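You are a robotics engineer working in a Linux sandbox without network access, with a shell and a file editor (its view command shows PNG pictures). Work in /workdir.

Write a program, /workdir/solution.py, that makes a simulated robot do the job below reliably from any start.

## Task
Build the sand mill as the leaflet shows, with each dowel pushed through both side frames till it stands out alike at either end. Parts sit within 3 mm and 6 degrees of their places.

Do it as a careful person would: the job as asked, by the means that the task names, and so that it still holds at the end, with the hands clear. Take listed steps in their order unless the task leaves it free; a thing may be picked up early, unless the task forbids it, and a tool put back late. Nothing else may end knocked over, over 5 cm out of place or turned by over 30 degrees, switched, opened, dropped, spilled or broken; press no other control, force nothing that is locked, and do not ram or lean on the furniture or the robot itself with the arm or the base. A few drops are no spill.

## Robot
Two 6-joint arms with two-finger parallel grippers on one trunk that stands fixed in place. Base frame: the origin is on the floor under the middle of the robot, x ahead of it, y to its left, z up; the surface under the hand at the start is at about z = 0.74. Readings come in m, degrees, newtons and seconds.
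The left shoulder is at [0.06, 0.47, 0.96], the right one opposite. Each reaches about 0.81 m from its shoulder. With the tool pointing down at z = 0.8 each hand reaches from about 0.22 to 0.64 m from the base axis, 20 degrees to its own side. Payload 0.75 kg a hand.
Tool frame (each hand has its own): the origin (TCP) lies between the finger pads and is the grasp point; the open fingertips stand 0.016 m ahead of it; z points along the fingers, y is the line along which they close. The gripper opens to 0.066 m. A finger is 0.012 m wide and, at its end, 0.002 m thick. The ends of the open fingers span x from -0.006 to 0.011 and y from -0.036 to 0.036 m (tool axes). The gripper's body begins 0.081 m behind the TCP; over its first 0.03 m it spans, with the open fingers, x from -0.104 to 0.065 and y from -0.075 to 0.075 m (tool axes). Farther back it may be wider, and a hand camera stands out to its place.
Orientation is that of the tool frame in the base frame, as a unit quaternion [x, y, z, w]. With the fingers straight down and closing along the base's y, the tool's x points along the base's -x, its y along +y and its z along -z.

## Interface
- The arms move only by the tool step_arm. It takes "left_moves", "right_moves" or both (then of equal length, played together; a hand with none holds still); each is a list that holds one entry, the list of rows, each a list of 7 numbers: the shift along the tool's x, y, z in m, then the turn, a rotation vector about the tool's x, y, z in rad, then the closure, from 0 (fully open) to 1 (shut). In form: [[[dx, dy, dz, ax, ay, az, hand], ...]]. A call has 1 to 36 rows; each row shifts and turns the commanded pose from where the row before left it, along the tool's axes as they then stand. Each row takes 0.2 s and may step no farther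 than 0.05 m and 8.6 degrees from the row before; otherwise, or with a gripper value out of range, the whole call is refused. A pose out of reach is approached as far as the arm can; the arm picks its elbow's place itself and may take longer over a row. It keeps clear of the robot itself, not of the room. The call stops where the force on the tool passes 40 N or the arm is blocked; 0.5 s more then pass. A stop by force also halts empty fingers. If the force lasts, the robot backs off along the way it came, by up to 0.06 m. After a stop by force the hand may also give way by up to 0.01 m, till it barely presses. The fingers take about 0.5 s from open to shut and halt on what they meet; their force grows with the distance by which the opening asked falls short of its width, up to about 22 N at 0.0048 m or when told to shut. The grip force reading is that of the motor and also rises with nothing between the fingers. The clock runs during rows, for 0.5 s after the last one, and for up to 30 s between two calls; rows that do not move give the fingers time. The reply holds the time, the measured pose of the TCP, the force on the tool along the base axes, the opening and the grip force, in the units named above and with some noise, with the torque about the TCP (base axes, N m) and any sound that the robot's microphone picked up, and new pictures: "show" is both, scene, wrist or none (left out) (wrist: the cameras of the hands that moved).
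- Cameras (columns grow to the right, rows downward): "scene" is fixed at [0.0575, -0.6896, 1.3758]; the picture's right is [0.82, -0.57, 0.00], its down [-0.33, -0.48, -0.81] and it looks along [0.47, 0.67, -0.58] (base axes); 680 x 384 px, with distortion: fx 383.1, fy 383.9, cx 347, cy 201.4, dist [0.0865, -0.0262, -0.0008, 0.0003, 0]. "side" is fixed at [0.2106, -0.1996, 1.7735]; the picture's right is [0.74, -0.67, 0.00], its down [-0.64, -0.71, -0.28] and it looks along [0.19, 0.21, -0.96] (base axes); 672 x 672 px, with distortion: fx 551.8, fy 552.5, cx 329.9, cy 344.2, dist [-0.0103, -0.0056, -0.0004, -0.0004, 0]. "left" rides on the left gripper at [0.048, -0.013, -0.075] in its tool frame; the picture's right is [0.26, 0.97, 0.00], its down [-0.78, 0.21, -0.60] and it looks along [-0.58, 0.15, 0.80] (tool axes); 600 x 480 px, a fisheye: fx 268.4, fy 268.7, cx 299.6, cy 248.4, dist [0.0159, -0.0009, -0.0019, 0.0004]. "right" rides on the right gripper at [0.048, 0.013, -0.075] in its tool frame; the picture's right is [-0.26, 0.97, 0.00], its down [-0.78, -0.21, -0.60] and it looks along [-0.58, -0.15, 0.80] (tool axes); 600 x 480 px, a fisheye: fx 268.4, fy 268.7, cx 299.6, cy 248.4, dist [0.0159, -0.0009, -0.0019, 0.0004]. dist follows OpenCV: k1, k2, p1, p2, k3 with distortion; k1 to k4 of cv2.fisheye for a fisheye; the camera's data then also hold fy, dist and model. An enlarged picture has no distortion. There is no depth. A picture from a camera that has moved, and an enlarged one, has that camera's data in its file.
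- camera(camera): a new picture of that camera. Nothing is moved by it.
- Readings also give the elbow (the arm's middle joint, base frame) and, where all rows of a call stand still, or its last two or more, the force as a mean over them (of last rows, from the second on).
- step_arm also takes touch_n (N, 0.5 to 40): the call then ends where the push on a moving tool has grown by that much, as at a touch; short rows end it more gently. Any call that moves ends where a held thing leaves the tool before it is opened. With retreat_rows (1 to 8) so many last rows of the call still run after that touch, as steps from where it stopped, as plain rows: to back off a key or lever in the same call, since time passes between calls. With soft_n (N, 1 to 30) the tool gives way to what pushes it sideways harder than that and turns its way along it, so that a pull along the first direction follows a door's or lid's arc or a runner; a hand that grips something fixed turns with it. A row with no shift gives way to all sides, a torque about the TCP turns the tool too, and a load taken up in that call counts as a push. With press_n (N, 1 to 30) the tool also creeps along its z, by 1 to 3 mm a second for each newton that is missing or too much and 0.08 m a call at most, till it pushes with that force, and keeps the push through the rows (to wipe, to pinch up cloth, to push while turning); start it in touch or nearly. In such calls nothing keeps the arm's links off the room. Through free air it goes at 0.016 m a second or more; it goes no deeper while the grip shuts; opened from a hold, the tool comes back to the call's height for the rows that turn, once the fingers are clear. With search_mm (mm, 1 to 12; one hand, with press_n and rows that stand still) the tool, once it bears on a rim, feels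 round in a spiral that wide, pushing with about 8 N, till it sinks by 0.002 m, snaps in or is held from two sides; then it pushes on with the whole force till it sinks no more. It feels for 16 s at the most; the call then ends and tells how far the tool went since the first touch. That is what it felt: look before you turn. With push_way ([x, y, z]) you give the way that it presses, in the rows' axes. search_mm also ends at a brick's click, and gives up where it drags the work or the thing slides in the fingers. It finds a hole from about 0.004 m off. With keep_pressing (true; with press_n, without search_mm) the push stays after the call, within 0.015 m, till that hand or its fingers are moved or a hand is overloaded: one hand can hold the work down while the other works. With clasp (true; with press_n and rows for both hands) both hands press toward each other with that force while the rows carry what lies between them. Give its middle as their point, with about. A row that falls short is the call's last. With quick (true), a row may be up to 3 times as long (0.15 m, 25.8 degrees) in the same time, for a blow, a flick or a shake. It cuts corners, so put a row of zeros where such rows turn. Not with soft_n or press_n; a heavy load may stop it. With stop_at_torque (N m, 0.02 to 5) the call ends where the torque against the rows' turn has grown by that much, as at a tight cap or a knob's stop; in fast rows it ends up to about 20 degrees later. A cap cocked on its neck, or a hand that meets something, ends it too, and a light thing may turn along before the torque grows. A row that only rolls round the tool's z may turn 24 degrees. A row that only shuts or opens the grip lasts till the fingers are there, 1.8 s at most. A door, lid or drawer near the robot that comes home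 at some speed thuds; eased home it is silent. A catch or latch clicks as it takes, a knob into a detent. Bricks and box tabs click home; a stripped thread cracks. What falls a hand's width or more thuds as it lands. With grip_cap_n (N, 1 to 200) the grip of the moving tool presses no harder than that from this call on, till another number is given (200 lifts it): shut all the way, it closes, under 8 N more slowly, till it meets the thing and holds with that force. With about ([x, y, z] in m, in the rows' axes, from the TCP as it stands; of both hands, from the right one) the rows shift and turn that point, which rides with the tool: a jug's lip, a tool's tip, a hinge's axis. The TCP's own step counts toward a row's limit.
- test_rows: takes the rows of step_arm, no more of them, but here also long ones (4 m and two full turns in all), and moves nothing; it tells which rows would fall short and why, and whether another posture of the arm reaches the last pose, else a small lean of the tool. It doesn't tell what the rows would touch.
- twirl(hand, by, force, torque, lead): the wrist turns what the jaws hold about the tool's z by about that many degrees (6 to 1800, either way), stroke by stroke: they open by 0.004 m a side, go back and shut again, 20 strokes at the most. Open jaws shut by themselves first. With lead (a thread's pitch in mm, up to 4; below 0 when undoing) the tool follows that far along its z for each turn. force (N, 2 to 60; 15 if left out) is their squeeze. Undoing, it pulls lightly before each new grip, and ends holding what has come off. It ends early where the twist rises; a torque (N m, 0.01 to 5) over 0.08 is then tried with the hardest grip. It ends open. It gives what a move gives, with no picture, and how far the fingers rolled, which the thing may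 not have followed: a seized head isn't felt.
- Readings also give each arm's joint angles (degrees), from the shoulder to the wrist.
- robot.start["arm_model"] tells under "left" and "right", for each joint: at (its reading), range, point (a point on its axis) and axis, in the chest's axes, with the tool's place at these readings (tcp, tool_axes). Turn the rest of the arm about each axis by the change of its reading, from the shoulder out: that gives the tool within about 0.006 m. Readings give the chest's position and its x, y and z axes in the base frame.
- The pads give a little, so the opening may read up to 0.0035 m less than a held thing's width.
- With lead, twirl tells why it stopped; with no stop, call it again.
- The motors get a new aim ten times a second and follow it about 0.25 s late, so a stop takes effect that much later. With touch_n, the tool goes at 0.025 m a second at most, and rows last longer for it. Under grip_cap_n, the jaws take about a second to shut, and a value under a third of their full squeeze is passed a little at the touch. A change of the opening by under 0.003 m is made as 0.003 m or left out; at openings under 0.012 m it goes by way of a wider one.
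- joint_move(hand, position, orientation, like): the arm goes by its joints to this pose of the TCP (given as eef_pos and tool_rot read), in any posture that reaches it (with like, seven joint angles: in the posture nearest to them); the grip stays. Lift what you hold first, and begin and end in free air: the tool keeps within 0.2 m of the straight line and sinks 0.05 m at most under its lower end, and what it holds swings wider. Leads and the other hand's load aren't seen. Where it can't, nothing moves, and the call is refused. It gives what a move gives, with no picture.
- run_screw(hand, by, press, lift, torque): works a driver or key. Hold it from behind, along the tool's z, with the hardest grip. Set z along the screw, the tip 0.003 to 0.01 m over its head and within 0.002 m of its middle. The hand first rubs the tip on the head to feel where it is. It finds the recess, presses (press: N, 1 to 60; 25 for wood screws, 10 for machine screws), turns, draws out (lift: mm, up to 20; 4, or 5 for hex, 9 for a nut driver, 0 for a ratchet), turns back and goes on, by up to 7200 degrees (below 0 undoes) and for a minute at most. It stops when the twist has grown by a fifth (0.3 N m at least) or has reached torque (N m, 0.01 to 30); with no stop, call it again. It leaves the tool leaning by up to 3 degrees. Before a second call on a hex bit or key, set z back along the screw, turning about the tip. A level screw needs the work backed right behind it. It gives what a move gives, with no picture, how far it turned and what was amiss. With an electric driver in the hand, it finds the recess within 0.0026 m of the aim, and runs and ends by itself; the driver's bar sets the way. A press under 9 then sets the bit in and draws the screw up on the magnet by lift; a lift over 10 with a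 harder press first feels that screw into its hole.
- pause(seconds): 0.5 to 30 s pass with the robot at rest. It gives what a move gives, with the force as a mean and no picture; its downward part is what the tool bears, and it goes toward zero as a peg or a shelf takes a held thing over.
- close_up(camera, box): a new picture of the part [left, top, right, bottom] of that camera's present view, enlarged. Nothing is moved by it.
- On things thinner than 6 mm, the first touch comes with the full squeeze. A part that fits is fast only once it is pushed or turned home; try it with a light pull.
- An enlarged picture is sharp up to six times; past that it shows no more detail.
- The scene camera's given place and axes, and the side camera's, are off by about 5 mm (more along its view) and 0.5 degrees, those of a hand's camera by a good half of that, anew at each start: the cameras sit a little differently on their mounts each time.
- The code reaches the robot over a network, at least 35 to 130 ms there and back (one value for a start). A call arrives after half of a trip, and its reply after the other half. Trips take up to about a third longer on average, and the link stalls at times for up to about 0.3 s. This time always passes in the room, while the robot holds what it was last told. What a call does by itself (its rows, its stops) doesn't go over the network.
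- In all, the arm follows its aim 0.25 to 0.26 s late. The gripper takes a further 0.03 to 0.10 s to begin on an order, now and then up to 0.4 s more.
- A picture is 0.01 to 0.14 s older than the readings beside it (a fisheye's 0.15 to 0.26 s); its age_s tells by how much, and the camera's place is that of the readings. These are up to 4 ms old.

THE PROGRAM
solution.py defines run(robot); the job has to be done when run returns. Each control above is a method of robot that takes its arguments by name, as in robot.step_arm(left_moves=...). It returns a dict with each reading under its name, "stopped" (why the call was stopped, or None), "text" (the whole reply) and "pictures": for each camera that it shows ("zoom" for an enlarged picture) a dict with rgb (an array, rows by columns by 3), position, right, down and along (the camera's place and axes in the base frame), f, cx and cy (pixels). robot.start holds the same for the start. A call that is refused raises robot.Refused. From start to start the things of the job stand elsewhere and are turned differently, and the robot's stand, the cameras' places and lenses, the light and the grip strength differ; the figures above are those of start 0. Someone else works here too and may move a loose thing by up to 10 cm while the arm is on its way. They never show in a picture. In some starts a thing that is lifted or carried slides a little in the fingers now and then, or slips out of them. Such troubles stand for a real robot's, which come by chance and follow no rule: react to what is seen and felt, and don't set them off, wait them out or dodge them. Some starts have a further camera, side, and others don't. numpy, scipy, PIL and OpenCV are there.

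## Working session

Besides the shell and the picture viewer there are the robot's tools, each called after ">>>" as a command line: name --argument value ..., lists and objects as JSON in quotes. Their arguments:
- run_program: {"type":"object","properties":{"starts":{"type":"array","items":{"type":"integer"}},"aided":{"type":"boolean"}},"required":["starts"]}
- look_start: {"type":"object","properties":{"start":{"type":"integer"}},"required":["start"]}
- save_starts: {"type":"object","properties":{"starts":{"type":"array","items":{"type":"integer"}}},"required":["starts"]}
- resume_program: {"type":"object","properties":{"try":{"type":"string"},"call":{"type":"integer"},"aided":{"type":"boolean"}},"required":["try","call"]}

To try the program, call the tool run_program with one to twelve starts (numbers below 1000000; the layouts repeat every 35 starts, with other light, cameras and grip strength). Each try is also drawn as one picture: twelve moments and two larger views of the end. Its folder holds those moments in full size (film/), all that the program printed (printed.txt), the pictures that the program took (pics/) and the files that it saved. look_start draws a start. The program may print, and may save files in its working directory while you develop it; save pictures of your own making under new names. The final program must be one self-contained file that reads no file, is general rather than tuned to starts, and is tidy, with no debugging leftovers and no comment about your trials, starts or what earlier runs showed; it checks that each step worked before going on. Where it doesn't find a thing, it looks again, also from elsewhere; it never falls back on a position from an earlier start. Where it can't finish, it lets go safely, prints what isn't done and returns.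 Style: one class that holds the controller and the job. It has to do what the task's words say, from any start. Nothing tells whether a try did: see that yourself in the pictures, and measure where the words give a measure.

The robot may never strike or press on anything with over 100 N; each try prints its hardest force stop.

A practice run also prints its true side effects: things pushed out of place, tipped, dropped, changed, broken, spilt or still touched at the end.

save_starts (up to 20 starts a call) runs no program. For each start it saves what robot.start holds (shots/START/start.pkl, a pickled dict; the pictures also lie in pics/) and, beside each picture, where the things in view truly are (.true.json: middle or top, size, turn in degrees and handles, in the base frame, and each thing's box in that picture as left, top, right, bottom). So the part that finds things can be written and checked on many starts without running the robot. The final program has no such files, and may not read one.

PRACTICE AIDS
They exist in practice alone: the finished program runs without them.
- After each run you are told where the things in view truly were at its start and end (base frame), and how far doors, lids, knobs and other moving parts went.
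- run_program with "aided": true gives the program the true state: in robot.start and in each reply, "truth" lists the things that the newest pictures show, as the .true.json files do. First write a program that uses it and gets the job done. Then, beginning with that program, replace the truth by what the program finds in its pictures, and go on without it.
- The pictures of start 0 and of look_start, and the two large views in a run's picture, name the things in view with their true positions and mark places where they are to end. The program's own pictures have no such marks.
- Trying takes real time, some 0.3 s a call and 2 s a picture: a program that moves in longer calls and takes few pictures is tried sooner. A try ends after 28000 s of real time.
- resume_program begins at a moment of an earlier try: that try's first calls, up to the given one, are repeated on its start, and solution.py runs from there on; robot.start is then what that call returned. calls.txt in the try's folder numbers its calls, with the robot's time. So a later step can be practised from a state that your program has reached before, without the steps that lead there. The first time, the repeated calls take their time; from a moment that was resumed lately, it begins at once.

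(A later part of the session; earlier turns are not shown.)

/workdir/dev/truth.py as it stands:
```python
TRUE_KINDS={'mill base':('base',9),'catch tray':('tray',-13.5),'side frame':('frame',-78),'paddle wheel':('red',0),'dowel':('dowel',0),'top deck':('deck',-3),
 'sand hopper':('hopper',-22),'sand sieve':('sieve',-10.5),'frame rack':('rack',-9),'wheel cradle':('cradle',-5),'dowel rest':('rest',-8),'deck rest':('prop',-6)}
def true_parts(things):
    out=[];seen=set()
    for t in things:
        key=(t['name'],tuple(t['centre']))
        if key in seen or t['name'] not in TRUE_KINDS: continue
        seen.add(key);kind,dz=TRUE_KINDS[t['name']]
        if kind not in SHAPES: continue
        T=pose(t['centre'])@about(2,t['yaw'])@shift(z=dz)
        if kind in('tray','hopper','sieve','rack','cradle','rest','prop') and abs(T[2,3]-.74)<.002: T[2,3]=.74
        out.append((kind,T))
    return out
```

```bash
cd /workdir && cat src/e_core.py | sed -n 1,270p
```

```text
# ---------------------------------------------------------------- the controller and the job

MODEL_ERROR = spread(0.15, 0.12)
CLEARANCE, LIFT = 22 * MM, 30 * MM
# Ever bolder searches for a route: waypoints, loss of room at an end, its gain with distance, clearance, risk to a load.
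ROUTE_ROUNDS = ((70, 2 * MM, 0.15, CLEARANCE, 4), (140, 2 * MM, 0.08, 18 * MM, 5), (220, 3 * MM, 0.03, 14 * MM, 30))
EVIDENCE = 0.6


class Setback(Exception):
    """A step didn't go as planned. The message may be followed by the name of a part that has to be looked for."""


class Failure(Exception):
    """The job can't be finished."""


class SandMill:
    def __init__(self, robot):
        self.robot = robot
        self.dice = np.random.default_rng(0)
        self.parent, self.local, self.block, self.kind = {}, {}, {}, {}
        self.cover = np.zeros((0, 0))
        self.q, self.opening, self.offsets = {}, {}, {}
        self.aim, self.closure, self.resting = {}, {}, {}
        self.adrift, self.firm, self.surplus, self.shunned = {*HANDS}, {}, {}, {hand: [] for hand in HANDS}
        self.shoulder, self.table_tone, self.lens = {}, {}, {}
        self.hold, self.gripped, self.lost = {}, {}, set()
        self.frames, self.dowels, self.fitted = [], [], {}
        self.site, self.holder, self.first_side, self.reserved = None, None, 1, []
        self.table, self.surveyed = ConvexHull(GROUND.reshape(-1, 3)[:, :2]).equations, False
        start = robot.start
        for hand in HANDS:
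            picture = start["pictures"][hand]
            axes = Rotation.from_matrix(np.array([picture[k] for k in ("right", "down", "along")]).T).as_matrix()
            shoulder = np.add(start["chest position"], start["arm_model"][hand]["point"][1])
            self.shoulder[hand], self.offsets[hand], self.lens[hand] = shoulder, np.zeros(6), picture
            self.add(hand + " stand", None, pose(shoulder), spread(4, 0.4))
            self.add(hand + " arm", hand + " stand", np.eye(4), np.diag(([0.5, 0.5, 0.5, 2, 1.5, 2] * np.array(DEG)) ** 2))
            self.add(hand, hand + " arm", np.eye(4), spread(0.35, 0.1))
            self.q[hand] = self.posture(start, hand)
            mount = inv(pose(shoulder) @ forward(self.q[hand])) @ pose(picture["position"], axes)
            self.add(hand + " camera", hand, mount, spread((2.5, 2.5, 3.5), 0.35))
            self.aim[hand], self.closure[hand], self.resting[hand] = aims_for(self.q[hand], 0), 0.0, self.q[hand]
        self.take(start)

    # ------------------------------------------------------------ what is known
    # Stands, arms, hands, cameras and parts form a tree of poses. Each has six numbers in the filter:
    # a small motion in its own axes or, for an arm, the errors of its six joints.

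    def add(self, name, parent, T, doubt, kind=None):
        if name not in self.block:
            self.block[name] = slice(len(self.cover), len(self.cover) + 6)
            self.cover = np.pad(self.cover, (0, 6))
        block = self.block[name]
        self.cover[block], self.cover[:, block] = 0, 0
        self.cover[block, block] = doubt
        self.parent[name], self.local[name] = parent, T
        if kind:
            self.kind[name] = kind

    def place(self, name):
        return np.eye(4) if name is None else self.place(self.parent[name]) @ self.local[name]

    def rates(self, name, seen_from=None):
        """How the pose of one thing, seen from another, changes with the numbers in the filter."""
        if name is None:
            return np.zeros((6, len(self.cover)))
        rates = adjoint(inv(self.local[name])) @ self.rates(self.parent[name])
        rates[:, self.block[name]] = jacobian(self.q[name[:-4]]) if name.endswith(" arm") else np.eye(6)
        if seen_from:
            rates -= adjoint(inv(self.place(name)) @ self.place(seen_from)) @ self.rates(seen_from)
        return rates

    def doubt(self, name, seen_from=None):
        rates = self.rates(name, seen_from)
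        return rates @ self.cover @ rates.T

    def loosen(self, name, doubt):
        self.cover[self.block[name], self.block[name]] += doubt

    def learn(self, rates, matrix, vector):
        """Takes in a measurement, given as an information matrix and vector."""
        across = self.cover @ rates.T
        gain = across @ np.linalg.inv(np.eye(len(rates)) + matrix @ rates @ across)
        self.cover = self.cover - gain @ matrix @ across.T
        self.cover = (self.cover + self.cover.T) / 2
        change = gain @ vector
        for name, block in self.block.items():
            if name.endswith(" arm"):
                self.offsets[name[:-4]] += change[block]
                self.local[name] = forward(self.q[name[:-4]] + self.offsets[name[:-4]])
            else:
                self.local[name] = self.local[name] @ exp(change[block])

    def assume(self, rates, changes, deviation):
        """Takes in something that has to be so: numbers that have these rates are to change by that much."""
        self.learn(rates, np.eye(len(rates)) / deviation ** 2, np.asarray(changes) / deviation ** 2)

    def attach(self, name, parent):
        """From now on the part moves with that parent."""
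        change = np.eye(len(self.cover))
        change[self.block[name]] = self.rates(name, parent)
        self.local[name], self.parent[name] = inv(self.place(parent)) @ self.place(name), parent
        self.cover = change @ self.cover @ change.T

    def turn_round(self, name):
        """Names the axes of a part that is the same both ways round the other way."""
        change = np.eye(len(self.cover))
        change[self.block[name], self.block[name]] = adjoint(about(2, 180))
        self.local[name], self.cover = self.local[name] @ about(2, 180), change @ self.cover @ change.T

    def held(self, hand):
        return next((name for name in self.kind if self.parent[name] == hand), None)

    def carried_by(self, name, carrier):
        return name is not None and (name == carrier or self.carried_by(self.parent[name], carrier))

    def posture(self, reply, hand):
        """The joint angles, made finer with the reading of the tool's pose."""
        q = np.delete(reply[hand + "_joint angles"], 2) * JOINT_SIGNS[hand] * DEG
        read = pose(reply[hand + "_eef_pos"] - self.shoulder[hand],
                    Rotation.from_quat(reply[hand + "_tool_rot"]).as_matrix())
        rates = jacobian(q)
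        weighted = rates.T @ np.linalg.inv(spread(0.1, 0.04))
        return q + np.linalg.solve(weighted @ rates + np.eye(6) / (0.035 * DEG) ** 2,
                                   weighted @ log(inv(forward(q)) @ read))

    def take(self, reply):
        """Takes in the readings. What is left of an arm's error fades as the arm moves on."""
        self.reply = reply
        for hand in HANDS:
            q, block = self.posture(reply, hand), self.block[hand]
            keep = np.exp(-np.abs(q - self.q[hand]).sum() / 0.8)
            self.cover[block] *= keep
            self.cover[:, block] *= keep
            self.loosen(hand, (1 - keep ** 2) * spread(0.35, 0.1) + spread(0.05, 0.015))
            self.local[hand] = exp(keep * log(self.local[hand]))
            self.local[hand + " arm"] = forward(q + self.offsets[hand])
            self.q[hand], self.opening[hand] = q, reply[hand + "_opening"] / MM

    def joints(self, hand, T):
        """The joint readings at which the tool truly has that pose."""
        return backward(inv(self.place(hand + " stand")) @ T @ inv(self.local[hand])) - self.offsets[hand]

    def tool(self, hand, q):
        return self.place(hand + " stand") @ forward(q + self.offsets[hand]) @ self.local[hand]

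    # ------------------------------------------------------------ moving the arms

    def anchor(self, hand):
        """Sets the commanded pose anew where it isn't known well, at the place where the arm is.
        The robot refuses that while its arms are close together; then it has to wait."""
        aim = aims_for(self.q[hand], 0)
        with suppress(self.robot.Refused):
            self.take(self.robot.joint_move(hand=hand, position=(aim[:3, 3] + self.shoulder[hand]).tolist(),
                                            orientation=Rotation.from_matrix(aim[:3, :3]).as_quat().tolist()))
            self.aim[hand], self.resting[hand] = aim, self.q[hand]
            self.adrift.discard(hand)

    def send(self, aims):
        """Plays poses for one or both hands. An arm that has none is asked to stay where it is;
        if it creeps away from there, its commanded pose must lie farther that way."""
        count = max(len(poses) for poses in aims.values())
        moves, ends, self.firm = {}, {}, {hand: T for hand, T in self.firm.items() if hand not in aims}
        for hand in (hand for hand in HANDS if hand not in self.firm):
            if hand not in aims and self.resting[hand] is not None:
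                creep = log(inv(forward(self.resting[hand])) @ forward(self.q[hand]))
                if hand in self.adrift or norm(creep[:3]) < 0.7 * MM:
                    continue
                self.aim[hand] = self.aim[hand] @ exp(creep * 1.5 * MM / norm(creep[:3]))
                say('   creep',hand,creep[:3]/MM)
            if hand in self.adrift:
                self.anchor(hand)
            poses = aims[hand] if hand in aims else aims_for(self.q[hand][None], 0)
            poses = np.concatenate([self.aim[hand][None], poses, np.repeat(poses[-1:], count - len(poses), 0)])
            moves[hand + "_moves"] = [np.c_[log(inv(poses[:-1]) @ poses[1:]), [self.closure[hand]] * count].tolist()]
            ends[hand], self.resting[hand] = poses[-1], None if hand in aims else self.q[hand]
        self.take(self.robot.step_arm(**moves))
        self.aim.update(ends)
        if self.reply["stopped"]:
            self.aim.update({hand: aims_for(self.q[hand], 0) for hand in ends})
            self.adrift, self.resting, self.firm = {*HANDS}, dict(self.q), {}
            raise Setback(f"the arm {self.reply['stopped']}")

    def follow(self, hand, path, speed=1.0, free=True, stay=False, retry=True):
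        """Runs from the present posture along a path of postures, starting and ending softly, if need be ready to stay there.
        Where the tool comes to rest in free air tells how far off the commanded pose is."""
        path = np.vstack([self.q[hand], path])
        lengths = pace(path, speed)
        if lengths[-1] > 30:
            path = resample(path, lengths, np.linspace(0, lengths[-1], 81))
            self.follow(hand, path[1:41], speed, free)
            return self.follow(hand, path[41:], speed, free)
        ramp = 1 + int(np.ceil(min(2.5, np.sqrt(lengths[-1]))))
        rate = np.convolve(np.ones(int(np.ceil(lengths[-1] + 1e-6))), np.ones(ramp))
        rows = resample(path, lengths, np.r_[0, np.cumsum(rate)] / rate.sum() * lengths[-1])
        way = np.clip(np.diff(rows, axis=0) * (rate.sum() / rate)[:, None] / (0.08 * DEG), -1, 1)
        aims = aims_for(rows[1:], way)[[*range(len(way)), *[-1] * (3 if stay else 1)]]
        self.send({hand: np.concatenate([aims, aims_for(rows[-1:], 0)]) if stay else aims})
        self.resting[hand] = self.q[hand] if stay else None
        miss = log(inv(forward(path[-1])) @ forward(self.q[hand]))
        if free and (norm(miss[:3]) > 8 * MM or norm(miss[3:]) > 3 * DEG):
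            self.adrift.add(hand)
            say('   short',hand,miss[:3]/MM,self.q[hand]/DEG)
            if not retry or norm(miss[:3]) > 25 * MM:
                self.shunned[hand].append(path[-1])
                raise Setback(f"the {hand} arm fell short")
            return self.follow(hand, path[-1:], 0.3, free, stay, False)
        if free:
            limit = np.repeat([2 * MM, 0.4 * DEG], 3)
            self.aim[hand] = self.aim[hand] @ exp((0.3 if lengths[-1] > 3 else 0.12) * np.clip(miss, -limit, limit))

    def line(self, hand, T, speed=1.0, free=True, stay=False):
        path = self.joints(hand, straight(self.place(hand), T, 12))
        if not np.isfinite(path).all() or np.abs(np.diff(path, axis=0)).max() > 25 * DEG:
            raise Setback("a straight move leads out of reach")
        self.follow(hand, path[1:], speed, free, stay)

    def trim(self, hand, T, mm=1.2, speed=0.3):
        """A short move through free air, repeated while the tool comes to rest farther off than that."""
        for _ in range(4):
            if norm((self.place(hand) - T)[:3, 3]) > mm * MM or norm(log(inv(T) @ self.place(hand))[3:]) > mm * DEG:
                self.line(hand, T, speed)

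    def set_opening(self, hand, opening, rows=2):
        """Stands still with the fingers that many millimetres apart (None: as they are)."""
        if opening is not None:
            self.closure[hand] = float(np.clip(1 - opening / FULL_OPENING, 0, 1))
        self.send({hand: np.repeat(aims_for(self.q[hand][None], 0), rows, 0)})
        self.resting[hand] = self.q[hand]

    def stand_firm(self, hand, T):
        """Leaves a hand commanded to that pose on the base, so that it resists a push instead of settling where it is pushed to."""
        self.send({hand: aims_for(self.joints(hand, self.place("base") @ T)[None], 0)})
        self.firm[hand] = T

    def play(self, hand, tools, way):
        """Runs a hand through a few poses that lie close together, one a row, pushing that way against a hand that
        stands firm. The joints give way, the waists most, which would turn the push aside and cock the work.
        Each joint is therefore commanded beyond its angle by what it has fallen short of, the push itself apart."""
        wanted, firm = {other: self.place("base") @ T[None] for other, T in self.firm.items()} | {hand: tools}, self.firm
        aims = {}
        for name, poses in wanted.items():
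            q = np.vstack([self.q[name], self.joints(name, poses)])
            if not np.abs(np.diff(q, axis=0)).max() < 15 * DEG:
                raise Setback("a small move leads out of reach")
            ways = np.clip(np.diff(q, axis=0) / (0.05 * DEG), -1, 1) * (name == hand)
            aims[name] = aims_for(q[1:] + self.surplus.get(name, 0), ways)[[*range(len(poses)), -1]]
        self.send(aims)
        self.firm = firm
        for name, poses in wanted.items():
            lag = (poses[-1] - self.place(name))[:3, 3] @ way * (name == hand)
            miss, aside = self.joints(name, pose(np.outer([0, -lag], way)) @ poses[-1]) - self.q[name]
            self.surplus[name] = np.clip(0.8 * self.surplus.get(name, 0) + np.r_[miss[0], 0.6 * aside[1:]], -0.8 * DEG, 0.8 * DEG)
            say('   surplus',name,miss/DEG,self.surplus[name]/DEG)

    def press(self, hand, force):
        """Leans on what the tool touches with that force (base axes), and eases off again."""
        q = self.q[hand]
        lean = COMPLIANCE * (jacobian(q)[:3].T @ (force @ self.place(hand)[:3, :3]))
        share = np.array([0.2, 0.4, 0.6, 0.8, 1, 1, 1])[:, None]
        self.send({hand: aims_for(q + share * lean, np.clip(lean / (0.3 * DEG), -1, 1))})
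        self.set_opening(hand, None)
```

```bash
cd /workdir && cat dev/x_all.py dev/harness.py dev/lib.py dev/build.py dev/log.sh; nproc; free -g | head -2
```

```text
exec(open('/workdir/dev/harness.py').read())
def dump():
    for n,v in(('matches',MATCHES),('pics',PICS),('servo',SERVO)): pickle.dump(v,open(n+'.pkl','wb'))
def checkpoint(name):
    f=getattr(SandMill,name)
    def g(self,*a,**k):
        try: return f(self,*a,**k)
        finally: save(self,f'{SPY.n}_{name}');dump()
    setattr(SandMill,name,g)
for _n in('survey','place_base','seat','axle','pin','recover'): checkpoint(_n)
def run(robot):
    m,tag=begin(robot)
    try:
        done=m.build();m.finish()
        print('DONE' if done else 'NOT DONE',list(m.fitted),'t',SPY.t,'calls',SPY.n,'cpu',time.process_time())
    except Exception as e:
        print('FAILED',repr(e));say(traceback.format_exc())
    dump()
import pickle, os, sys, time, json, traceback
sys.path[:0]=['/workdir','/workdir/dev']
exec(open('/workdir/dev/truth.py').read())
np.set_printoptions(precision=2,suppress=True,linewidth=200)
def mmdeg(T): return np.round(log(T)/np.r_[[MM]*3,[DEG]*3],1)
class Spy:
    def __init__(s,r): s.r=r;s.start=r.start;s.Refused=r.Refused;s.n=0;s.pic=0;s.t=0;s.truth=[]
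    known=[];over=False
    def dog(s,truth):
        for x in truth:
            same=[y for y in s.known if y['name']==x['name']];d=[np.abs(np.subtract(x['centre'],y['centre'])).max() for y in same]
            if x['name'] in('leaflet',) or x['centre'][2]>0.95 or (d and min(d)<0.0025): continue
            if WATCH and d and min(d)<0.02: s.known.remove(same[int(np.argmin(d))]);say('  MOVED',x['name'],same[int(np.argmin(d))]['centre'],'->',x['centre'],x.get('tilt'))
            s.known.append(x)
    def __getattr__(s,k):
        f=getattr(s.r,k)
        def g(**a):
            if s.t>LIMIT and not s.over: s.over=True;raise Failure('dev time limit')
            s.n+=1;out=f(**a);s.t=out.get('t',s.t)
            if out.get('pictures'): s.pic+=1;s.truth=out.get('truth',[])
            if k=='step_arm' and WATCH: s.dog(s.r.camera(camera='scene').get('truth') or [])
            else: s.dog(out.get('truth') or [])
            if k in('step_arm','joint_move'):
                extra=[l for l in out['text'].split('\n') if not l.startswith(('t:','left_','right_','chest','truth','left joints','right joints')) and l.strip()]
                if extra or out['stopped']: say('  TEXT',out['stopped'],' | '.join(extra)[:300])
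            return out
        return g
LIMIT=3200
WATCH=os.path.exists('/workdir/tmp/watch')
LOG=open('log.txt','w');SPY=None;MATCHES=[]
def say(*a):
    print(f'[{SPY.n} {SPY.t:.0f}s]',*a,file=LOG,flush=True)
def wrap(name,after=None):
    f=getattr(SandMill,name)
    def g(self,*a,**k):
        say(name,*[x for x in a if isinstance(x,(str,int,np.integer,list))and len(str(x))<60]);t=time.process_time()
        out=f(self,*a,**k)
        if after: after(self,out,*a,**k)
        return out
    setattr(SandMill,name,g)
def state(self,out,hand,*a,**k):
    say('   ->',hand,'tcp',self.place(hand)[:3,3]/MM,'open %.1f'%self.opening[hand],'F',self.reply[hand+'_ft_force'],'grip',self.reply[hand+'_finger_force'])
for _n in('go','watch','pick','check_hold','let_go','hand_over','fetch','line_up','push_home','nudge','brace','settle','examine','move','seat','axle','pin','put_aside','survey','find','review','recover','withdraw','clear_site','place_base','finish','resume','pull_out','take_up','gauge','survey_anew','check_seat','lay_down','empty_hands','step_aside'): wrap(_n)
for _n in('grip','press'): wrap(_n,state)
_trim=SandMill.trim
def trim(self,hand,T,*a,**k):
    d=mmdeg(inv(T)@self.place(hand));_trim(self,hand,T,*a,**k);say('  trim',hand,d,'->',mmdeg(inv(T)@self.place(hand)))
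SandMill.trim=trim
_match=SandMill.match
def match(self,picture,name):
    cam=picture['hand']+' camera';guess=inv(self.place(cam))@self.place(name);doubt=self.doubt(name,cam)+MODEL_ERROR
    screens=self.screens(picture['hand'],self.place(cam),but=[name])
    jolt=self.jolt(name);out=_match(self,picture,name);f=self.last_fit
    MATCHES.append(dict(pic=picture['number'],name=name,kind=self.kind[name],guess=guess,doubt=doubt,jolt=jolt,out=out,pose=f and f['pose'],
        screens=[(next(k for k,v in FORMS.items() if v['solids'] is s),T,m) for s,T,m in screens]))
    say(f"  m{len(MATCHES)-1} p{picture['number']} {picture['hand'][0]}{'' if picture.get('model')=='fisheye' else 'z'} {name}: {out}",*([f"{'WIDE' if f.get('jolted') else ''} sh {f['share']:.2f}/{f['weakest']:.2f} n {f['count']} sur {f.get('surprise',0):.0f}",mmdeg(inv(guess)@f['pose'])] if f else []))
    return out
SandMill.match=match
PICS={}
_develop=SandMill.develop
def develop(self,hand,picture):
    out=_develop(self,hand,picture);out['number']=SPY.pic
    PICS[SPY.pic]={k:v for k,v in picture.items() if k!='rgb'}|{'table':self.table_tone[hand],'hand':hand,'eye':self.place(hand+' camera')}
    return out
SandMill.develop=develop
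FORMS=dict(SHAPES,f1=FINGERS[1],f2=FINGERS[-1],pl=PALMS['left'],pr=PALMS['right'],link=LINK)
SERVO=[]
_send=SandMill.send
def send(self,aims,**k):
    before=dict(self.q);_send(self,aims,**k)
    for h,p in aims.items(): SERVO.append(dict(n=SPY.n,hand=h,q0=before[h],q1=self.q[h],aims=backward(p),load=self.held(h),by=[f.name for f in traceback.extract_stack() if f.name in('trim','line','go','press','set_opening','send','play')][0]))
SandMill.send=send
def save(m,tag):
    pickle.dump(({k:v for k,v in m.__dict__.items() if k not in('robot','last_fit','fitted','lens','reply')}|{'fitted':list(m.fitted)},SPY.n,tag),open(f'state_{tag}.pkl','wb'));say('SAVED',tag)
def start_number(): return int(os.getcwd().split('start')[-1].split('_')[0])
def begin(robot):
    global SPY
    SPY=Spy(robot);SPY.dog(robot.start.get('truth') or [])
    if robot.start['t']>0:
        d,SPY.n,tag=pickle.load(open(open('/workdir/tmp/resume.txt').read().strip(),'rb'))
        m=SandMill.__new__(SandMill);m.shunned={h:[] for h in HANDS};m.__dict__.update(d);m.robot=SPY;m.take(robot.start)
        return m,tag
    return SandMill(SPY),None
def steps(m,tag,todo):
    names=[n for n,_ in todo]
    try:
        for n,f in todo[names.index(tag)+1 if tag else 0:]:
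            f();save(m,n)
    except Exception as e:
        print('FAILED',repr(e));say(traceback.format_exc())
    pickle.dump(MATCHES,open('matches.pkl','wb'));pickle.dump(SERVO,open('servo.pkl','wb'))
def truth_init(m):
    import tools_layout
    d=os.getcwd();os.chdir('/workdir');P=true_parts(tools_layout.things(int(d.split('start')[-1].split('_')[0])%35));os.chdir(d);n={}
    for kind,T in P:
        n[kind]=n.get(kind,0)+1
        m.add(kind+(f' {n[kind]}' if kind in('frame','dowel','red') else ''),None,T,spread((1,1,.3),(.3,.3,1)),kind)

def status(m):
    B=inv(m.place('base'));out=[]
    for n,k in m.kind.items():
        if m.carried_by(m.parent[n],'base'):
            T=B@m.place(n);out.append(f"{n} {np.round(T[:3,3]/MM,1)}"+(f" lean {-np.degrees(T[1,2]):.1f}" if k=='frame' else ''))
    say('STATUS',*out)
    if 'truth' not in m.robot.start: return
    t=m.robot.camera(camera='scene').get('truth') or [];b=[x for x in t if x['name']=='mill base']
    if b:
        Bt=inv(pose(b[0]['centre'])@about(2,b[0]['yaw'])@shift(z=9))
        say('TRUTH',*[f"{x['name'][-5:]} {np.round(apply(Bt,x['centre'])/MM)}"+(f" t{x['tilt']}" if 'frame' in x['name'] else '') for x in t if x is not b[0] and 'tray' not in x['name'] and np.abs(apply(Bt,x['centre'])[:2]).max()<.08])

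def fed(m,hand,stalls,lags,left):
    name,wheel=m.held(hand),m.held(OTHER[hand]);G=m.fitted[name]();w=G[:3,1];s=np.cross(w,Z);s*=np.sign(s[0]);A=np.array([s,w,Z]);D=m.place(name)
    f=lambda v:'['+' '.join('%.1f'%x for x in v)+']'
    near=sorted(m.frames,key=lambda n:m.place(n)[:3,3]@w);sg=np.sign(w@m.place('base')[:3,1])
    say('   FED',stalls,lags,'left %.1f'%left,'d',f(A@(D-G)[:3,3]/MM),f((A@D[:3,1])[::2]/DEG),'w',wheel and f(A@(m.place(wheel)-G)[:3,3]/MM),'l',f([m.lean(n)*sg for n in near]),'b',f(mmdeg(m.place('base'))[[0,1,5]]),'s',*[f(m.surplus[h]/DEG) for h in (hand,OTHER[hand]) if h in m.surplus],lifted(m,near[0]))
def lifted(m,frame):
    f=next((x for x in MATCHES[::-1][:8] if x['name']==frame and x['out']),None)
    return f and 'up %.1f tip %.1f'%tuple(mmdeg(inv(f['guess'])@f['pose'])[[2,4]])
import sys,glob,pickle,time
sys.path.insert(0,'/workdir/dev');sys.path.insert(0,'/workdir')
open('/workdir/tmp/all.py','w').write(''.join(open(_f).read() for _f in sorted(glob.glob('/workdir/src/*.py'))))
exec(compile(open('/workdir/tmp/all.py').read(),'/workdir/tmp/all.py','exec'))
np.set_printoptions(precision=4,suppress=True,linewidth=200)
from mont import mont
def cam_T(p): return pose(p['position'],Rotation.from_matrix(np.array([p['right'],p['down'],p['along']]).T).as_matrix())
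def mmdeg(T): return np.round(log(T)/np.r_[[MM]*3,[DEG]*3],2)
def draw(pic,items,scale=2,crop=True):
    im=cv2.resize(pic['rgb'][:,:,::-1],None,fx=scale,fy=scale,interpolation=cv2.INTER_CUBIC);al=[]
    for sh,T,hide in items:
        m=marks(pic,sh,T,hide,10000)
        if m is None: continue
        for u,n in zip(m['pixel'],m['normal']):
            c=(u+.5)*scale-.5;t=np.array([-n[1],n[0]])*2
            cv2.line(im,tuple(((c-t)*16).astype(int)),tuple(((c+t)*16).astype(int)),(255,0,255) if scale>2 else (0,255,0),1 if scale>2 else 2,cv2.LINE_AA,4);al.append(c)
    if crop and al:
        a=np.maximum(np.min(al,0)-30,0).astype(int);b=(np.max(al,0)+30).astype(int);im=im[a[1]:b[1],a[0]:b[0]]
    return im
exec(open('/workdir/dev/truth.py').read())
from tools_layout import things as layout_things
class FakeRobot:
    def __init__(s,start): s.start=start
def set_q(m,q,opening):
    for h in HANDS:
        block=m.block[h];keep=np.exp(-np.abs(q[h]-m.q[h]).sum()/0.8)
        m.cover[block]*=keep;m.cover[:,block]*=keep
        m.loosen(h,(1-keep**2)*spread(.35,.1)+spread(.05,.015));m.local[h]=exp(keep*log(m.local[h]))
        m.local[h+' arm']=forward(q[h]+m.offsets[h]);m.q[h]=q[h];m.opening[h]=opening[h]
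def fake(s):
    m=SandMill(FakeRobot(pickle.load(open(f'/workdir/shots/{s}/start.pkl','rb'))));n={}
    for kind,T in true_parts(layout_things(s)):
        n[kind]=n.get(kind,0)+1
        m.add(kind+(f' {n[kind]}' if kind in('frame','dowel','red') else ''),None,T,spread(.5,.5),kind)
    return m
def state(run,tag):
    from mont import rundir
    d=rundir(run);f=sorted(glob.glob(f'{d}/state_{tag}*.pkl'))[0];D=pickle.load(open(f,'rb'))[0]
    m=SandMill.__new__(SandMill);m.shunned={h:[] for h in HANDS};m.__dict__.update(D);m.fitted=dict.fromkeys(D['fitted'])
    st=pickle.load(open('/workdir/shots/0/start.pkl','rb'));m.lens={h:st['pictures'][h] for h in HANDS};return m
if 'say' not in dir():
    def say(*a): print(*a)
"""build.py [extra dev file]: concatenates src/*.py (and an experiment that overrides run) into solution.py"""
import sys,glob
s=''.join(open(f).read() for f in sorted(glob.glob('/workdir/src/*.py')))
for f in sys.argv[1:]: s+='\n\n'+open(f).read()
open('/workdir/solution.py','w').write(s)
compile(s,'solution.py','exec');print(len(s.splitlines()),'lines')
#!/bin/bash
# log.sh RUN[:START] from_call to_call [grep]
d=$(python3 -c "import sys;sys.path.insert(0,'/workdir/dev');from mont import rundir;print(rundir('$1'))")
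grep -v "joints allow" $d/log.txt | awk -v a=${2:-0} -v b=${3:-99999} '{if(substr($1,1,1)=="["){n=substr($1,2)+0}; if(n>=a&&n<=b)print}' | sed -E 's/^\[([0-9]+) [0-9]+s\]/\1/; s/  */ /g; s/\[ /[/g; s/-?0\.([] ])/0\1/g; s/: True//; s/ sur / s/; s/ n / n/; s/ sh / /' | grep -E "${4:-.}" | grep -vE "^[0-9]+ go " | sed 's/np.float64//g; s/\(\.[0-9][0-9]\)[0-9]*/\1/g' | grep -vE '^ ' | cut -c1-${W:-150}
2
               total        used        free      shared  buff/cache   available
Mem:               3           0           3           0           0           3
```

```bash
cd /workdir && grep -a -n "" runs/073_start1018/log.txt | sed -n '/\[659 /,$p' | cut -c1-170 | grep -a -v merits | head -90; sed -n 330,594p src/i_job.py | grep -n "def "
```

```text
1453:[659 991s]   TEXT stopped in row 13 (right hand): the held thing left the tool; the commanded pose is now the measured one heard: thud | stopped in row 13 (right han
1454:[659 991s] SAVED 659_seat
1455:[659 991s] SETBACK ('the arm stopped in row 13 (right hand): the held thing left the tool; the commanded pose is now the measured one',) ['assemble', 'g', 'g', 'seat
1456:[659 991s] recover False
1457:[660 993s] withdraw left
1458:[660 993s] withdraw right
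1459:[662 995s] find deck
1460:[662 995s] watch right []
1461:[665 1000s] watch right []
1463:[667 1005s]    sighting deck 0.0 m0.19 [ 406.6 -258.1   91. ] 180
1465:[667 1005s]    sighting deck 0.0 m0.11 [258.3  92.8  67.4] 180
1467:[667 1005s]    sighting deck 0.0 m0.38 [ 764.6 -537.2  130.8] 180
1468:[667 1005s]    sighting deck 0.0 m0.37 [ 757.5 -526.   -52.9] 180
1469:[667 1005s]    sighting deck 0.0 m0.37 [ 731.1 -495.4  131.5] 180
1470:[667 1005s]    sighting deck 0.0 m0.34 [ 664.  -387.8  116.4] 180
1471:[667 1005s]    sighting deck 0.0 m0.34 [ 664.  -388.2  -64.5] 180
1472:[667 1005s]    sighting deck 0.0 m0.31 [ 690.7 -337.9   -9.9] 180
1473:[667 1005s]    sighting deck 0.0 m0.29 [459.8  36.  121.2] 180
1474:[667 1005s]    sighting deck 0.0 m0.29 [ 802.9 -523.4   -7.2] 180
1475:[667 1005s] watch right []
1476:[669 1010s] watch left []
1477:[671 1012s]    creep right [ 0.75 -0.03 -0.1 ]
1479:[673 1016s]    sighting deck 0.0 m0.16 [ 409.6 -223.7  -93.7] 180
1482:[673 1016s]    sighting deck 0.0 m0.35 [450.8 107.4  62.1] 180
1483:[673 1016s]    sighting deck 0.0 m0.34 [ 455.3  111.3 -121.7] 180
1484:[673 1016s]    sighting deck 0.0 m0.33 [406.4 139.7 -71.5] 180
1485:[673 1016s]    sighting deck 0.0 m0.33 [ 470.   158.9 -115.8] 180
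1486:[673 1016s]    sighting deck 0.0 m0.33 [485.4 202.   75.6] 180
1487:[673 1016s]    sighting deck 0.0 m0.33 [ 480.7  194.7 -107.4] 180
1488:[673 1016s]    sighting deck 0.0 m0.32 [443.3 249.7   6.9] 180
1489:[673 1016s]    sighting deck 0.0 m0.32 [395.  172.9 -75. ] 180
1490:[673 1016s] watch right []
1491:[675 1022s] watch left []
1493:[678 1029s]    sighting deck 0.0 m0.29 [ 408.  -252.3   91.6] 180
1494:[678 1029s]    sighting deck 0.0 m0.24 [ 408.4 -227.2   89.5] 180
1497:[678 1029s]    sighting deck 0.0 m0.34 [408.8 107.6 -72.7] 180
1498:[678 1029s]    sighting deck 0.0 m0.34 [390.9 178.1 -70.8] 180
1499:[678 1029s]    sighting deck 0.0 m0.34 [ 445.5  101.7 -114.2] 180
1500:[678 1029s]    sighting deck 0.0 m0.33 [484.4 203.9  76. ] 180
1501:[678 1029s]    sighting deck 0.0 m0.32 [404.1 133.6 112.6] 180
1502:[678 1029s]    sighting deck 0.0 m0.32 [ 433.8  241.  -172.3] 180
1503:[678 1029s]    sighting deck 0.0 m0.32 [ 431.4  242.8 -171.7] 180
1504:[678 1029s]    sighting deck 0.0 m0.32 [ 471.7  167.3 -113. ] 180
1505:[678 1029s] survey_anew deck
1506:[678 1029s] survey
1507:[678 1029s] empty_hands
1508:[678 1029s] step_aside right
1509:[678 1029s] go right False
1510:[679 1035s] go left
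1511:[681 1038s] step_aside right
1512:[681 1038s] go right False
1513:[681 1038s] go left
1514:[681 1038s]    creep right [-0.13 -1.01 -0.43]
1515:[683 1041s] step_aside right
1516:[683 1041s] go right False
1517:[683 1041s] go left
1518:[685 1044s] step_aside right
1519:[685 1044s] go right False
1520:[685 1044s] go left
1521:[687 1046s] step_aside left
1522:[687 1046s] go left False
1523:[688 1049s] go right
1524:[690 1054s] step_aside left
1525:[690 1054s] go left False
1526:[690 1054s] go right
1527:[692 1056s] step_aside left
1528:[692 1056s] go left False
1529:[692 1056s] go right
1530:[694 1059s] step_aside left
1531:[694 1059s] go left False
1532:[694 1059s] go right
1533:[696 1062s]   m717 p273 r base: True  sh 0.59/0.38 n 27 sur 0 [-0.1 -0.5 -0.  -0.   0.  -0.1]
1534:[696 1062s]   m718 p272 r base: True  sh 0.50/0.39 n 108 sur 0 [-0.3  0.1 -0.1 -0.   0.   0.1]
1535:[696 1062s]   m719 p268 l base: True  sh 0.64/0.47 n 74 sur 0 [-0.4 -0.3 -0.   0.  -0.  -0. ]
1536:[696 1062s]   m720 p269 l base: None
1537:[696 1062s]   m721 p274 r base: None
1538:[696 1062s]   m722 p275 r base: False  sh 0.25/0.07 n 70 sur 0 [ 0.3 -0.1 -0.  -0.  -0.  -0. ]
1539:[696 1062s]   m723 p270 l base: None
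1540:[696 1062s]   m724 p271 l base: True  sh 0.85/0.60 n 47 sur 1 [ 1.1  0.3 -0.1 -0.  -0.1  0. ]
1541:[696 1062s] TABLE [ 0.2  -0.64  0.74] [0.95 0.66 0.74]
1543:[696 1062s]    sighting deck 0.0 m0.39 [ 408.  -255.7   90.4] 180
1544:[696 1062s]    sighting deck 0.0 m0.25 [ 525.6 -287.3  109. ] 180
1547:[696 1062s]    sighting deck 0.0 m0.16 [926.5 -48.6 -79. ] 180
1548:[696 1062s]    sighting deck 0.0 m0.15 [909.9 -46.4 -64.7] 180
1549:[696 1062s]    sighting deck 0.0 m0.15 [ 836.9 -130.1  171.7] 180
1550:[696 1062s]    sighting deck 0.0 m0.11 [ 860.8 -104.8  177.5] 180
1551:[696 1062s] watch left []
1552:[698 1069s] watch left []
1553:[700 1073s] watch left []
1554:[702 1077s] watch left []
11:    def sweep(self, hand, way, length):
18:    def push_home(self, hand):
40:    def resume(self, dowel):
66:    def catch(self, hand, wheel, target, keep_clear):
81:    def lean(self, frame):
84:    def worst_lean(self):
87:    def worst_dowel(self):
91:    def vagueness(self, name):
99:    def examine(self, *names):
115:    def brace_plan(self, hand, way, watched=None, keep_clear=()):
128:    def beside(self, way):
133:    def brace(self, hand, way, watched=None, keep_clear=(), beyond=0):
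159:    def unbrace(self, hand, way):
164:    def nudge(self, dowel, hands=HANDS, braced=False):
170:        def tool(to_go, tip):
173:        def left():
207:    def inspect(self, name):
215:    def gauge(self, dowel):
221:    def settle(self):
244:    def pin(self, dowel, hole):
246:        def target():
```

```bash
cd /workdir; for r in 054 058 067 069 073; do for d in runs/${r}_start*; do awk '/SETBACK/{s=1} s&&/FOUND/{print FILENAME, $0}' $d/log.txt | sed 's|runs/||; s|/log.txt||' | cut -c1-130; done; done | head -70; sed -n 60,186p src/d_arm.py; cat dev/mont.py | head -30
```

```text
054_start69 [91 191s] FOUND base [473.  162.4 758.2  -0.2  -0.2  99.5] 13.0
054_start71 [903 1257s] FOUND base [373.9 109.3 758.5   0.2  -0.2  14.6] 6.9
058_start87 [29 81s] FOUND sieve [429.5 257.9 740.9   1.    2.9 -17.8] 6.0
058_start87 [841 1228s] FOUND dowel 2 [456.6 -31.5 747.4  -3.9  -3.1  76.6] 6.4
058_start87 [1058 1568s] FOUND deck [ 676.5 -152.1  750.7   -0.     0.3  -67. ] 10.8
058_start87 [1080 1610s] FOUND deck [ 676.5 -151.7  751.1    0.3    0.   -66.9] 13.4
058_start87 [1100 1646s] FOUND deck [ 676.5 -151.9  751.     0.3    0.2  -66.8] 12.3
058_start87 [1122 1684s] FOUND deck [ 676.8 -151.9  751.3    0.1    0.2  -66.9] 9.9
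058_start87 [1144 1726s] FOUND deck [ 676.5 -152.   751.2    0.2    0.2  -66.9] 13.2
058_start87 [1166 1767s] FOUND deck [ 676.6 -151.9  751.2    0.2    0.1  -66.9] 12.2
058_start87 [1188 1805s] FOUND deck [ 676.7 -152.1  750.7    0.2    0.1  -67. ] 10.3
058_start89 [464 704s] FOUND red [ 650.  -182.5  768.1   -6.    14.9   42.4] 5.4
067_start92 [762 1104s] FOUND dowel 1 [ 352.5 -270.9  748.9   -1.2   -0.7   60.2] 6.6
067_start93 [383 649s] FOUND yellow [ 391.7 -483.   760.4   86.8   22.2   25.6] 7.6
067_start93 [394 679s] FOUND sieve [ 419.6 -536.7  743.3   -6.3    5.9  -26.5] 5.9
067_start95 [56 116s] FOUND red [304.1  53.9 768.   -2.1  15.   16.9] 4.6
067_start95 [113 232s] FOUND red [352.  111.8 785.7  -6.2  20.2  33.3] 4.8
067_start95 [151 316s] FOUND red [567.1  99.6 768.  -14.1   7.6 119. ] 6.2
067_start95 [583 950s] FOUND red [638.  168.4 760.2  90.2   4.7   2.6] 5.0
067_start96 [363 607s] FOUND yellow [ 235.5 -404.6  760.4   91.8  -10.8   -8.4] 4.0
067_start96 [755 1181s] FOUND deck [326.7  76.7 756.4   6.9  10.6  52.3] 8.2
067_start96 [1506 2064s] FOUND hopper [219.6 129.2 740.1   0.6   0.2  -0.2] 8.1
067_start97 [266 421s] FOUND dowel 4 [444.5 141.  743.6  -0.2  -0.6 -31.4] 8.3
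067_start97 [866 1208s] FOUND dowel 1 [ 234.5 -240.3  752.4    9.5   -6.2  -66.7] 7.5
069_start100 [648 1039s] FOUND deck [ 396.8 -433.5  740.7   -0.8    0.2   -9.4] 11.4
069_start104 [459 790s] FOUND dowel 2 [473.6 -43.7 743.9   0.5  -0.   -7.1] 7.1
069_start105 [72 147s] FOUND base [377.7 -15.  759.2   0.2   0.6   6.3] 11.8
069_start105 [647 979s] FOUND dowel 3 [551.6 181.5 746.9  -3.9   1.6 -32.3] 4.8
069_start106 [77 156s] FOUND red [520.5 -81.6 767.7  -7.8   6.4 103.2] 5.8
069_start107 [1244 1852s] FOUND base [433.3  88.5 758.   -0.   -0.  -10.5] 2.9
073_start1017 [185 341s] FOUND frame 1 [465.9 208.8 748.   78.  -21.5 -21.9] 24.7
073_start1017 [195 371s] FOUND red [534.4 225.8 767.6  -2.    7.7  33.5] 4.3
073_start1018 [243 385s] FOUND yellow [524.2 144.8 760.4  91.2   9.6   5.7] 6.6
073_start1018 [517 800s] FOUND red [549.6  12.6 768.4  15.8  14.4 -87.4] 5.2
073_start1019 [313 563s] FOUND dowel 4 [442.2  58.4 747.2  -3.7  -2.9  78.1] 6.5
    """A cost that grows toward the ends of the joints' range; infinite beyond them."""
    room = np.minimum(q - JOINT_LOW, JOINT_HIGH - q) / (np.array([20, 12, 25, 25, 20, 25]) * DEG)
    room[..., 0] = np.minimum(room[..., 0], (wrist_reach(q) - 0.07) / 0.04)
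    room = np.nan_to_num(room, nan=-1)
    return np.where(room.min(-1) < 0, np.inf, (np.maximum(1 - room, 0) ** 2).sum(-1))


def aims_for(q, way):
    """The poses to ask for, so that the soft joints, which sag and stick, come to these postures going that way."""
    turns, elbow, wrist, T = chain(q)
    weights = ((elbow / 2, 7.8, 2), ((elbow + wrist) / 2, 6.9, 4), (0.55 * wrist + 0.45 * T[..., :3, 3], 7.8, 6))
    torque = np.zeros(q.shape)
    for joint, (axis, pivot) in enumerate(((1, 0), (1, elbow), (2, wrist), (1, wrist)), 1):
        for place, weight, joints in weights:
            if joint < joints:
                torque[..., joint] -= weight * np.cross(turns[joint][..., axis], place - pivot)[..., 2]
    friction = (np.abs(torque) * [0, 0.118, 0.11, 0, 0, 0] + [0.16, -0.02, 0, 0.1, 0.17, 0.12]) * DEG
    return forward(q - torque * COMPLIANCE + way * friction)


def finger_section(depth):
    """Across a finger, that many millimetres behind its tip: x from and to, y from and to."""
    half, middle = np.interp(depth, (0, 66, 74), (5.5, 27.5, 19)), np.interp(depth, (0, 66), (3.5, 0.5))
    return middle - half, middle + half, 0.1 * min(depth, 66), np.interp(depth, (0, 49, 66), (2, 23.6, 25.5))


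def finger_balls():
    balls = []
    for depth in (1.5, 5, 10, 16, 24, 34, 46, 60, 76):
        x0, x1, y0, y1 = finger_section(depth)
        radius = (y1 - y0) / 2
        count = 1 + int(np.ceil((x1 - x0 - 2 * radius) / (radius + 4)))
        balls += [(x, y0 + radius, 16 - depth, radius) for x in np.linspace(x0 + radius, x1 - radius, count)]
    return np.array(balls)


def finger_shape(sign):
    depths = (0, 20, 49, 66, 88)
    return shape([], [np.vstack([block(*finger_section(d), 16 - d, 16 - d) for d in ends]) * [1, sign, 1]
                      for ends in zip(depths, depths[1:])])


def palm_shape(sign):
    return shape([], [block(-20, 20, -75, 75, -100, -73), block(47, 66, -10 - 13 * sign, 10 - 13 * sign, -95, -75),
                      block(-104, -55, -21, 21, -133, -90), block(-55, 0, -15, 15, -135, -105),
                      block(-30, 30, -32, 32, -220, -100)])


FINGER_BALLS = finger_balls()
FINGERS = {sign: finger_shape(sign) for sign in (1, -1)}
PALMS = {hand: palm_shape(SIDE[hand]) for hand in HANDS}
LINK = shape([], [block(-30, 45, -35, 35, -20, 300)])
TRUNK = [block(-200, 172, -620, 620, 770, 835), block(-40, 140, 380, 560, 835, 1000), block(-40, 140, -560, -380, 835, 1000)]
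BODY, FURNITURE = shape([], TRUNK), shape([], [block(100, 1100, -900, 900, 700, 740), *TRUNK])
SITE = shape([], [block(-132, 132, -86, 86, -18, 170)])
UNKNOWN = shape([], [block(200, 1100, -900, 900, 500, 740)])


def hand_balls(hand, opening):
    """Balls (x, y, z, radius; tool axes, metres) that fill the gripper, opened that many millimetres."""
    finger = FINGER_BALLS + [0, opening / 2, 0, 0]
    palm = [(x, y, -87, 16) for x in (-7, 7) for y in np.linspace(-62, 62, 7)]
    palm += [(x, y, z, 14) for x in (-91, -68) for y in (-9, 9) for z in (-103, -120)]
    palm += [(56, -13 * SIDE[hand], -85, 16), (33, 0, -88, 9), (-40, 0, -122, 17)]
    palm += [(0, 0, z, 36) for z in (-128, -165, -200)]
    return np.vstack([finger, finger * [1, -1, 1, 1], palm]) * MM


def box_gaps(points, boxes):
    """The distance of each point from the nearest of the boxes (negative inside)."""
    poses, sizes = boxes
    flat = points.reshape(-1, 3).astype(np.float32)
    low, high = flat.min(0), flat.max(0)
    reach = (np.abs(poses[:, :3, :3]) @ sizes[:, :3, None])[..., 0] + 0.08
    near = ((poses[:, :3, 3] + reach > low) & (poses[:, :3, 3] - reach < high)).all(1)
    gaps = np.full(len(flat), 0.08, np.float32)
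    for back, (a, b, c, radius) in zip(inv(poses[near]).astype(np.float32), sizes[near].astype(np.float32)):
        x, y, z = np.abs(back[:3, :3] @ flat.T + back[:3, 3:])
        x, y, z = x - (a - radius), y - (b - radius), z - c
        side = np.hypot(np.maximum(x, 0), np.maximum(y, 0)) + np.minimum(np.maximum(x, y), 0) - radius
        np.minimum(gaps, np.hypot(np.maximum(side, 0), np.maximum(z, 0)) + np.minimum(np.maximum(side, z), 0), gaps)
    return gaps.reshape(points.shape[:-1])


def boxes_of(shapes):
    return np.concatenate([T @ form["boxes"] for form, T in shapes]), np.concatenate([form["sizes"] for form, _ in shapes])


def joined(*boxes):
    return tuple(map(np.concatenate, zip(*boxes)))


def hand_shapes(hand, tool, opening):
    return [*((FINGERS[s], tool @ shift(y=s * opening / 2)) for s in (1, -1)), (PALMS[hand], tool)]


def pace(path, speed=1.0):
    """The running length of a path of postures, in rows at that share of the full speed."""
    T = forward(path)
    steps = np.maximum(norm(np.diff(T[:, :3, 3], axis=0)) / 0.036, np.abs(np.diff(path, axis=0)).max(1) / (8 * DEG))
    steps = np.maximum(steps, norm(log(inv(T[:-1]) @ T[1:])[:, 3:]) / (7 * DEG))
    return np.r_[0, np.cumsum(steps)] / speed


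def resample(path, lengths, at):
    return np.stack([np.interp(at, lengths, joint) for joint in path.T], -1)


def between(a, b, count):
    return a + np.linspace(0, 1, count)[:, None] * (b - a)


def straight(A, B, count):
    """Poses along the straight line from A to B."""
    share = np.linspace(0, 1, count)[:, None]
    turn = Rotation.from_rotvec(share * log(inv(A) @ B)[3:]).as_matrix()
    return pose(A[:3, 3] + share * (B - A)[:3, 3], A[:3, :3] @ turn)


def pointing(azimuth, tilt, roll):
    """The tool leaning from straight down toward an azimuth; at roll 0 its camera is on the upper side."""
    return about(2, azimuth) @ about(1, -np.asarray(tilt)) @ about(0, 180) @ about(2, roll)


def backing(tool, line):
    """The vector along that line which leads back from the tool."""
    return line * -np.sign(tool[..., :3, 2] @ line)[..., None]
import sys,cv2,numpy as np,glob
def mont(ims,cols,out,cell=None,gamma=1):
    ims=[cv2.imread(i) if isinstance(i,str) else i for i in ims]
    if cell: ims=[cv2.resize(i,None,fx=cell/max(i.shape[:2]),fy=cell/max(i.shape[:2]),interpolation=cv2.INTER_AREA if cell<max(i.shape[:2]) else cv2.INTER_CUBIC) for i in ims]
    h=max(i.shape[0] for i in ims);w=max(i.shape[1] for i in ims)
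    W=np.zeros((h*-(-len(ims)//cols),w*cols,3),np.uint8)
    for k,i in enumerate(ims): W[k//cols*h:k//cols*h+i.shape[0],k%cols*w:k%cols*w+i.shape[1]]=i
    if gamma!=1: W=(255*(W/255.)**gamma).astype(np.uint8)
    cv2.imwrite(out,W)
def rundir(a):
    n,*s=a.split(':');return glob.glob(f'/workdir/runs/{int(n):03d}_start{s[0] if s else "*"}')[0]
if __name__=='__main__':
    run=rundir(sys.argv[1])
    al=[f for f in sorted(glob.glob(f'{run}/pics/*.png')) if '/000_' not in f];fs=[al[int(n)] for n in sys.argv[2].split(',')]
    mont(fs,int(sys.argv[3]),'/workdir/tmp/a.png',int(sys.argv[4]) if len(sys.argv)>4 else None,float(sys.argv[5]) if len(sys.argv)>5 else 1)
```

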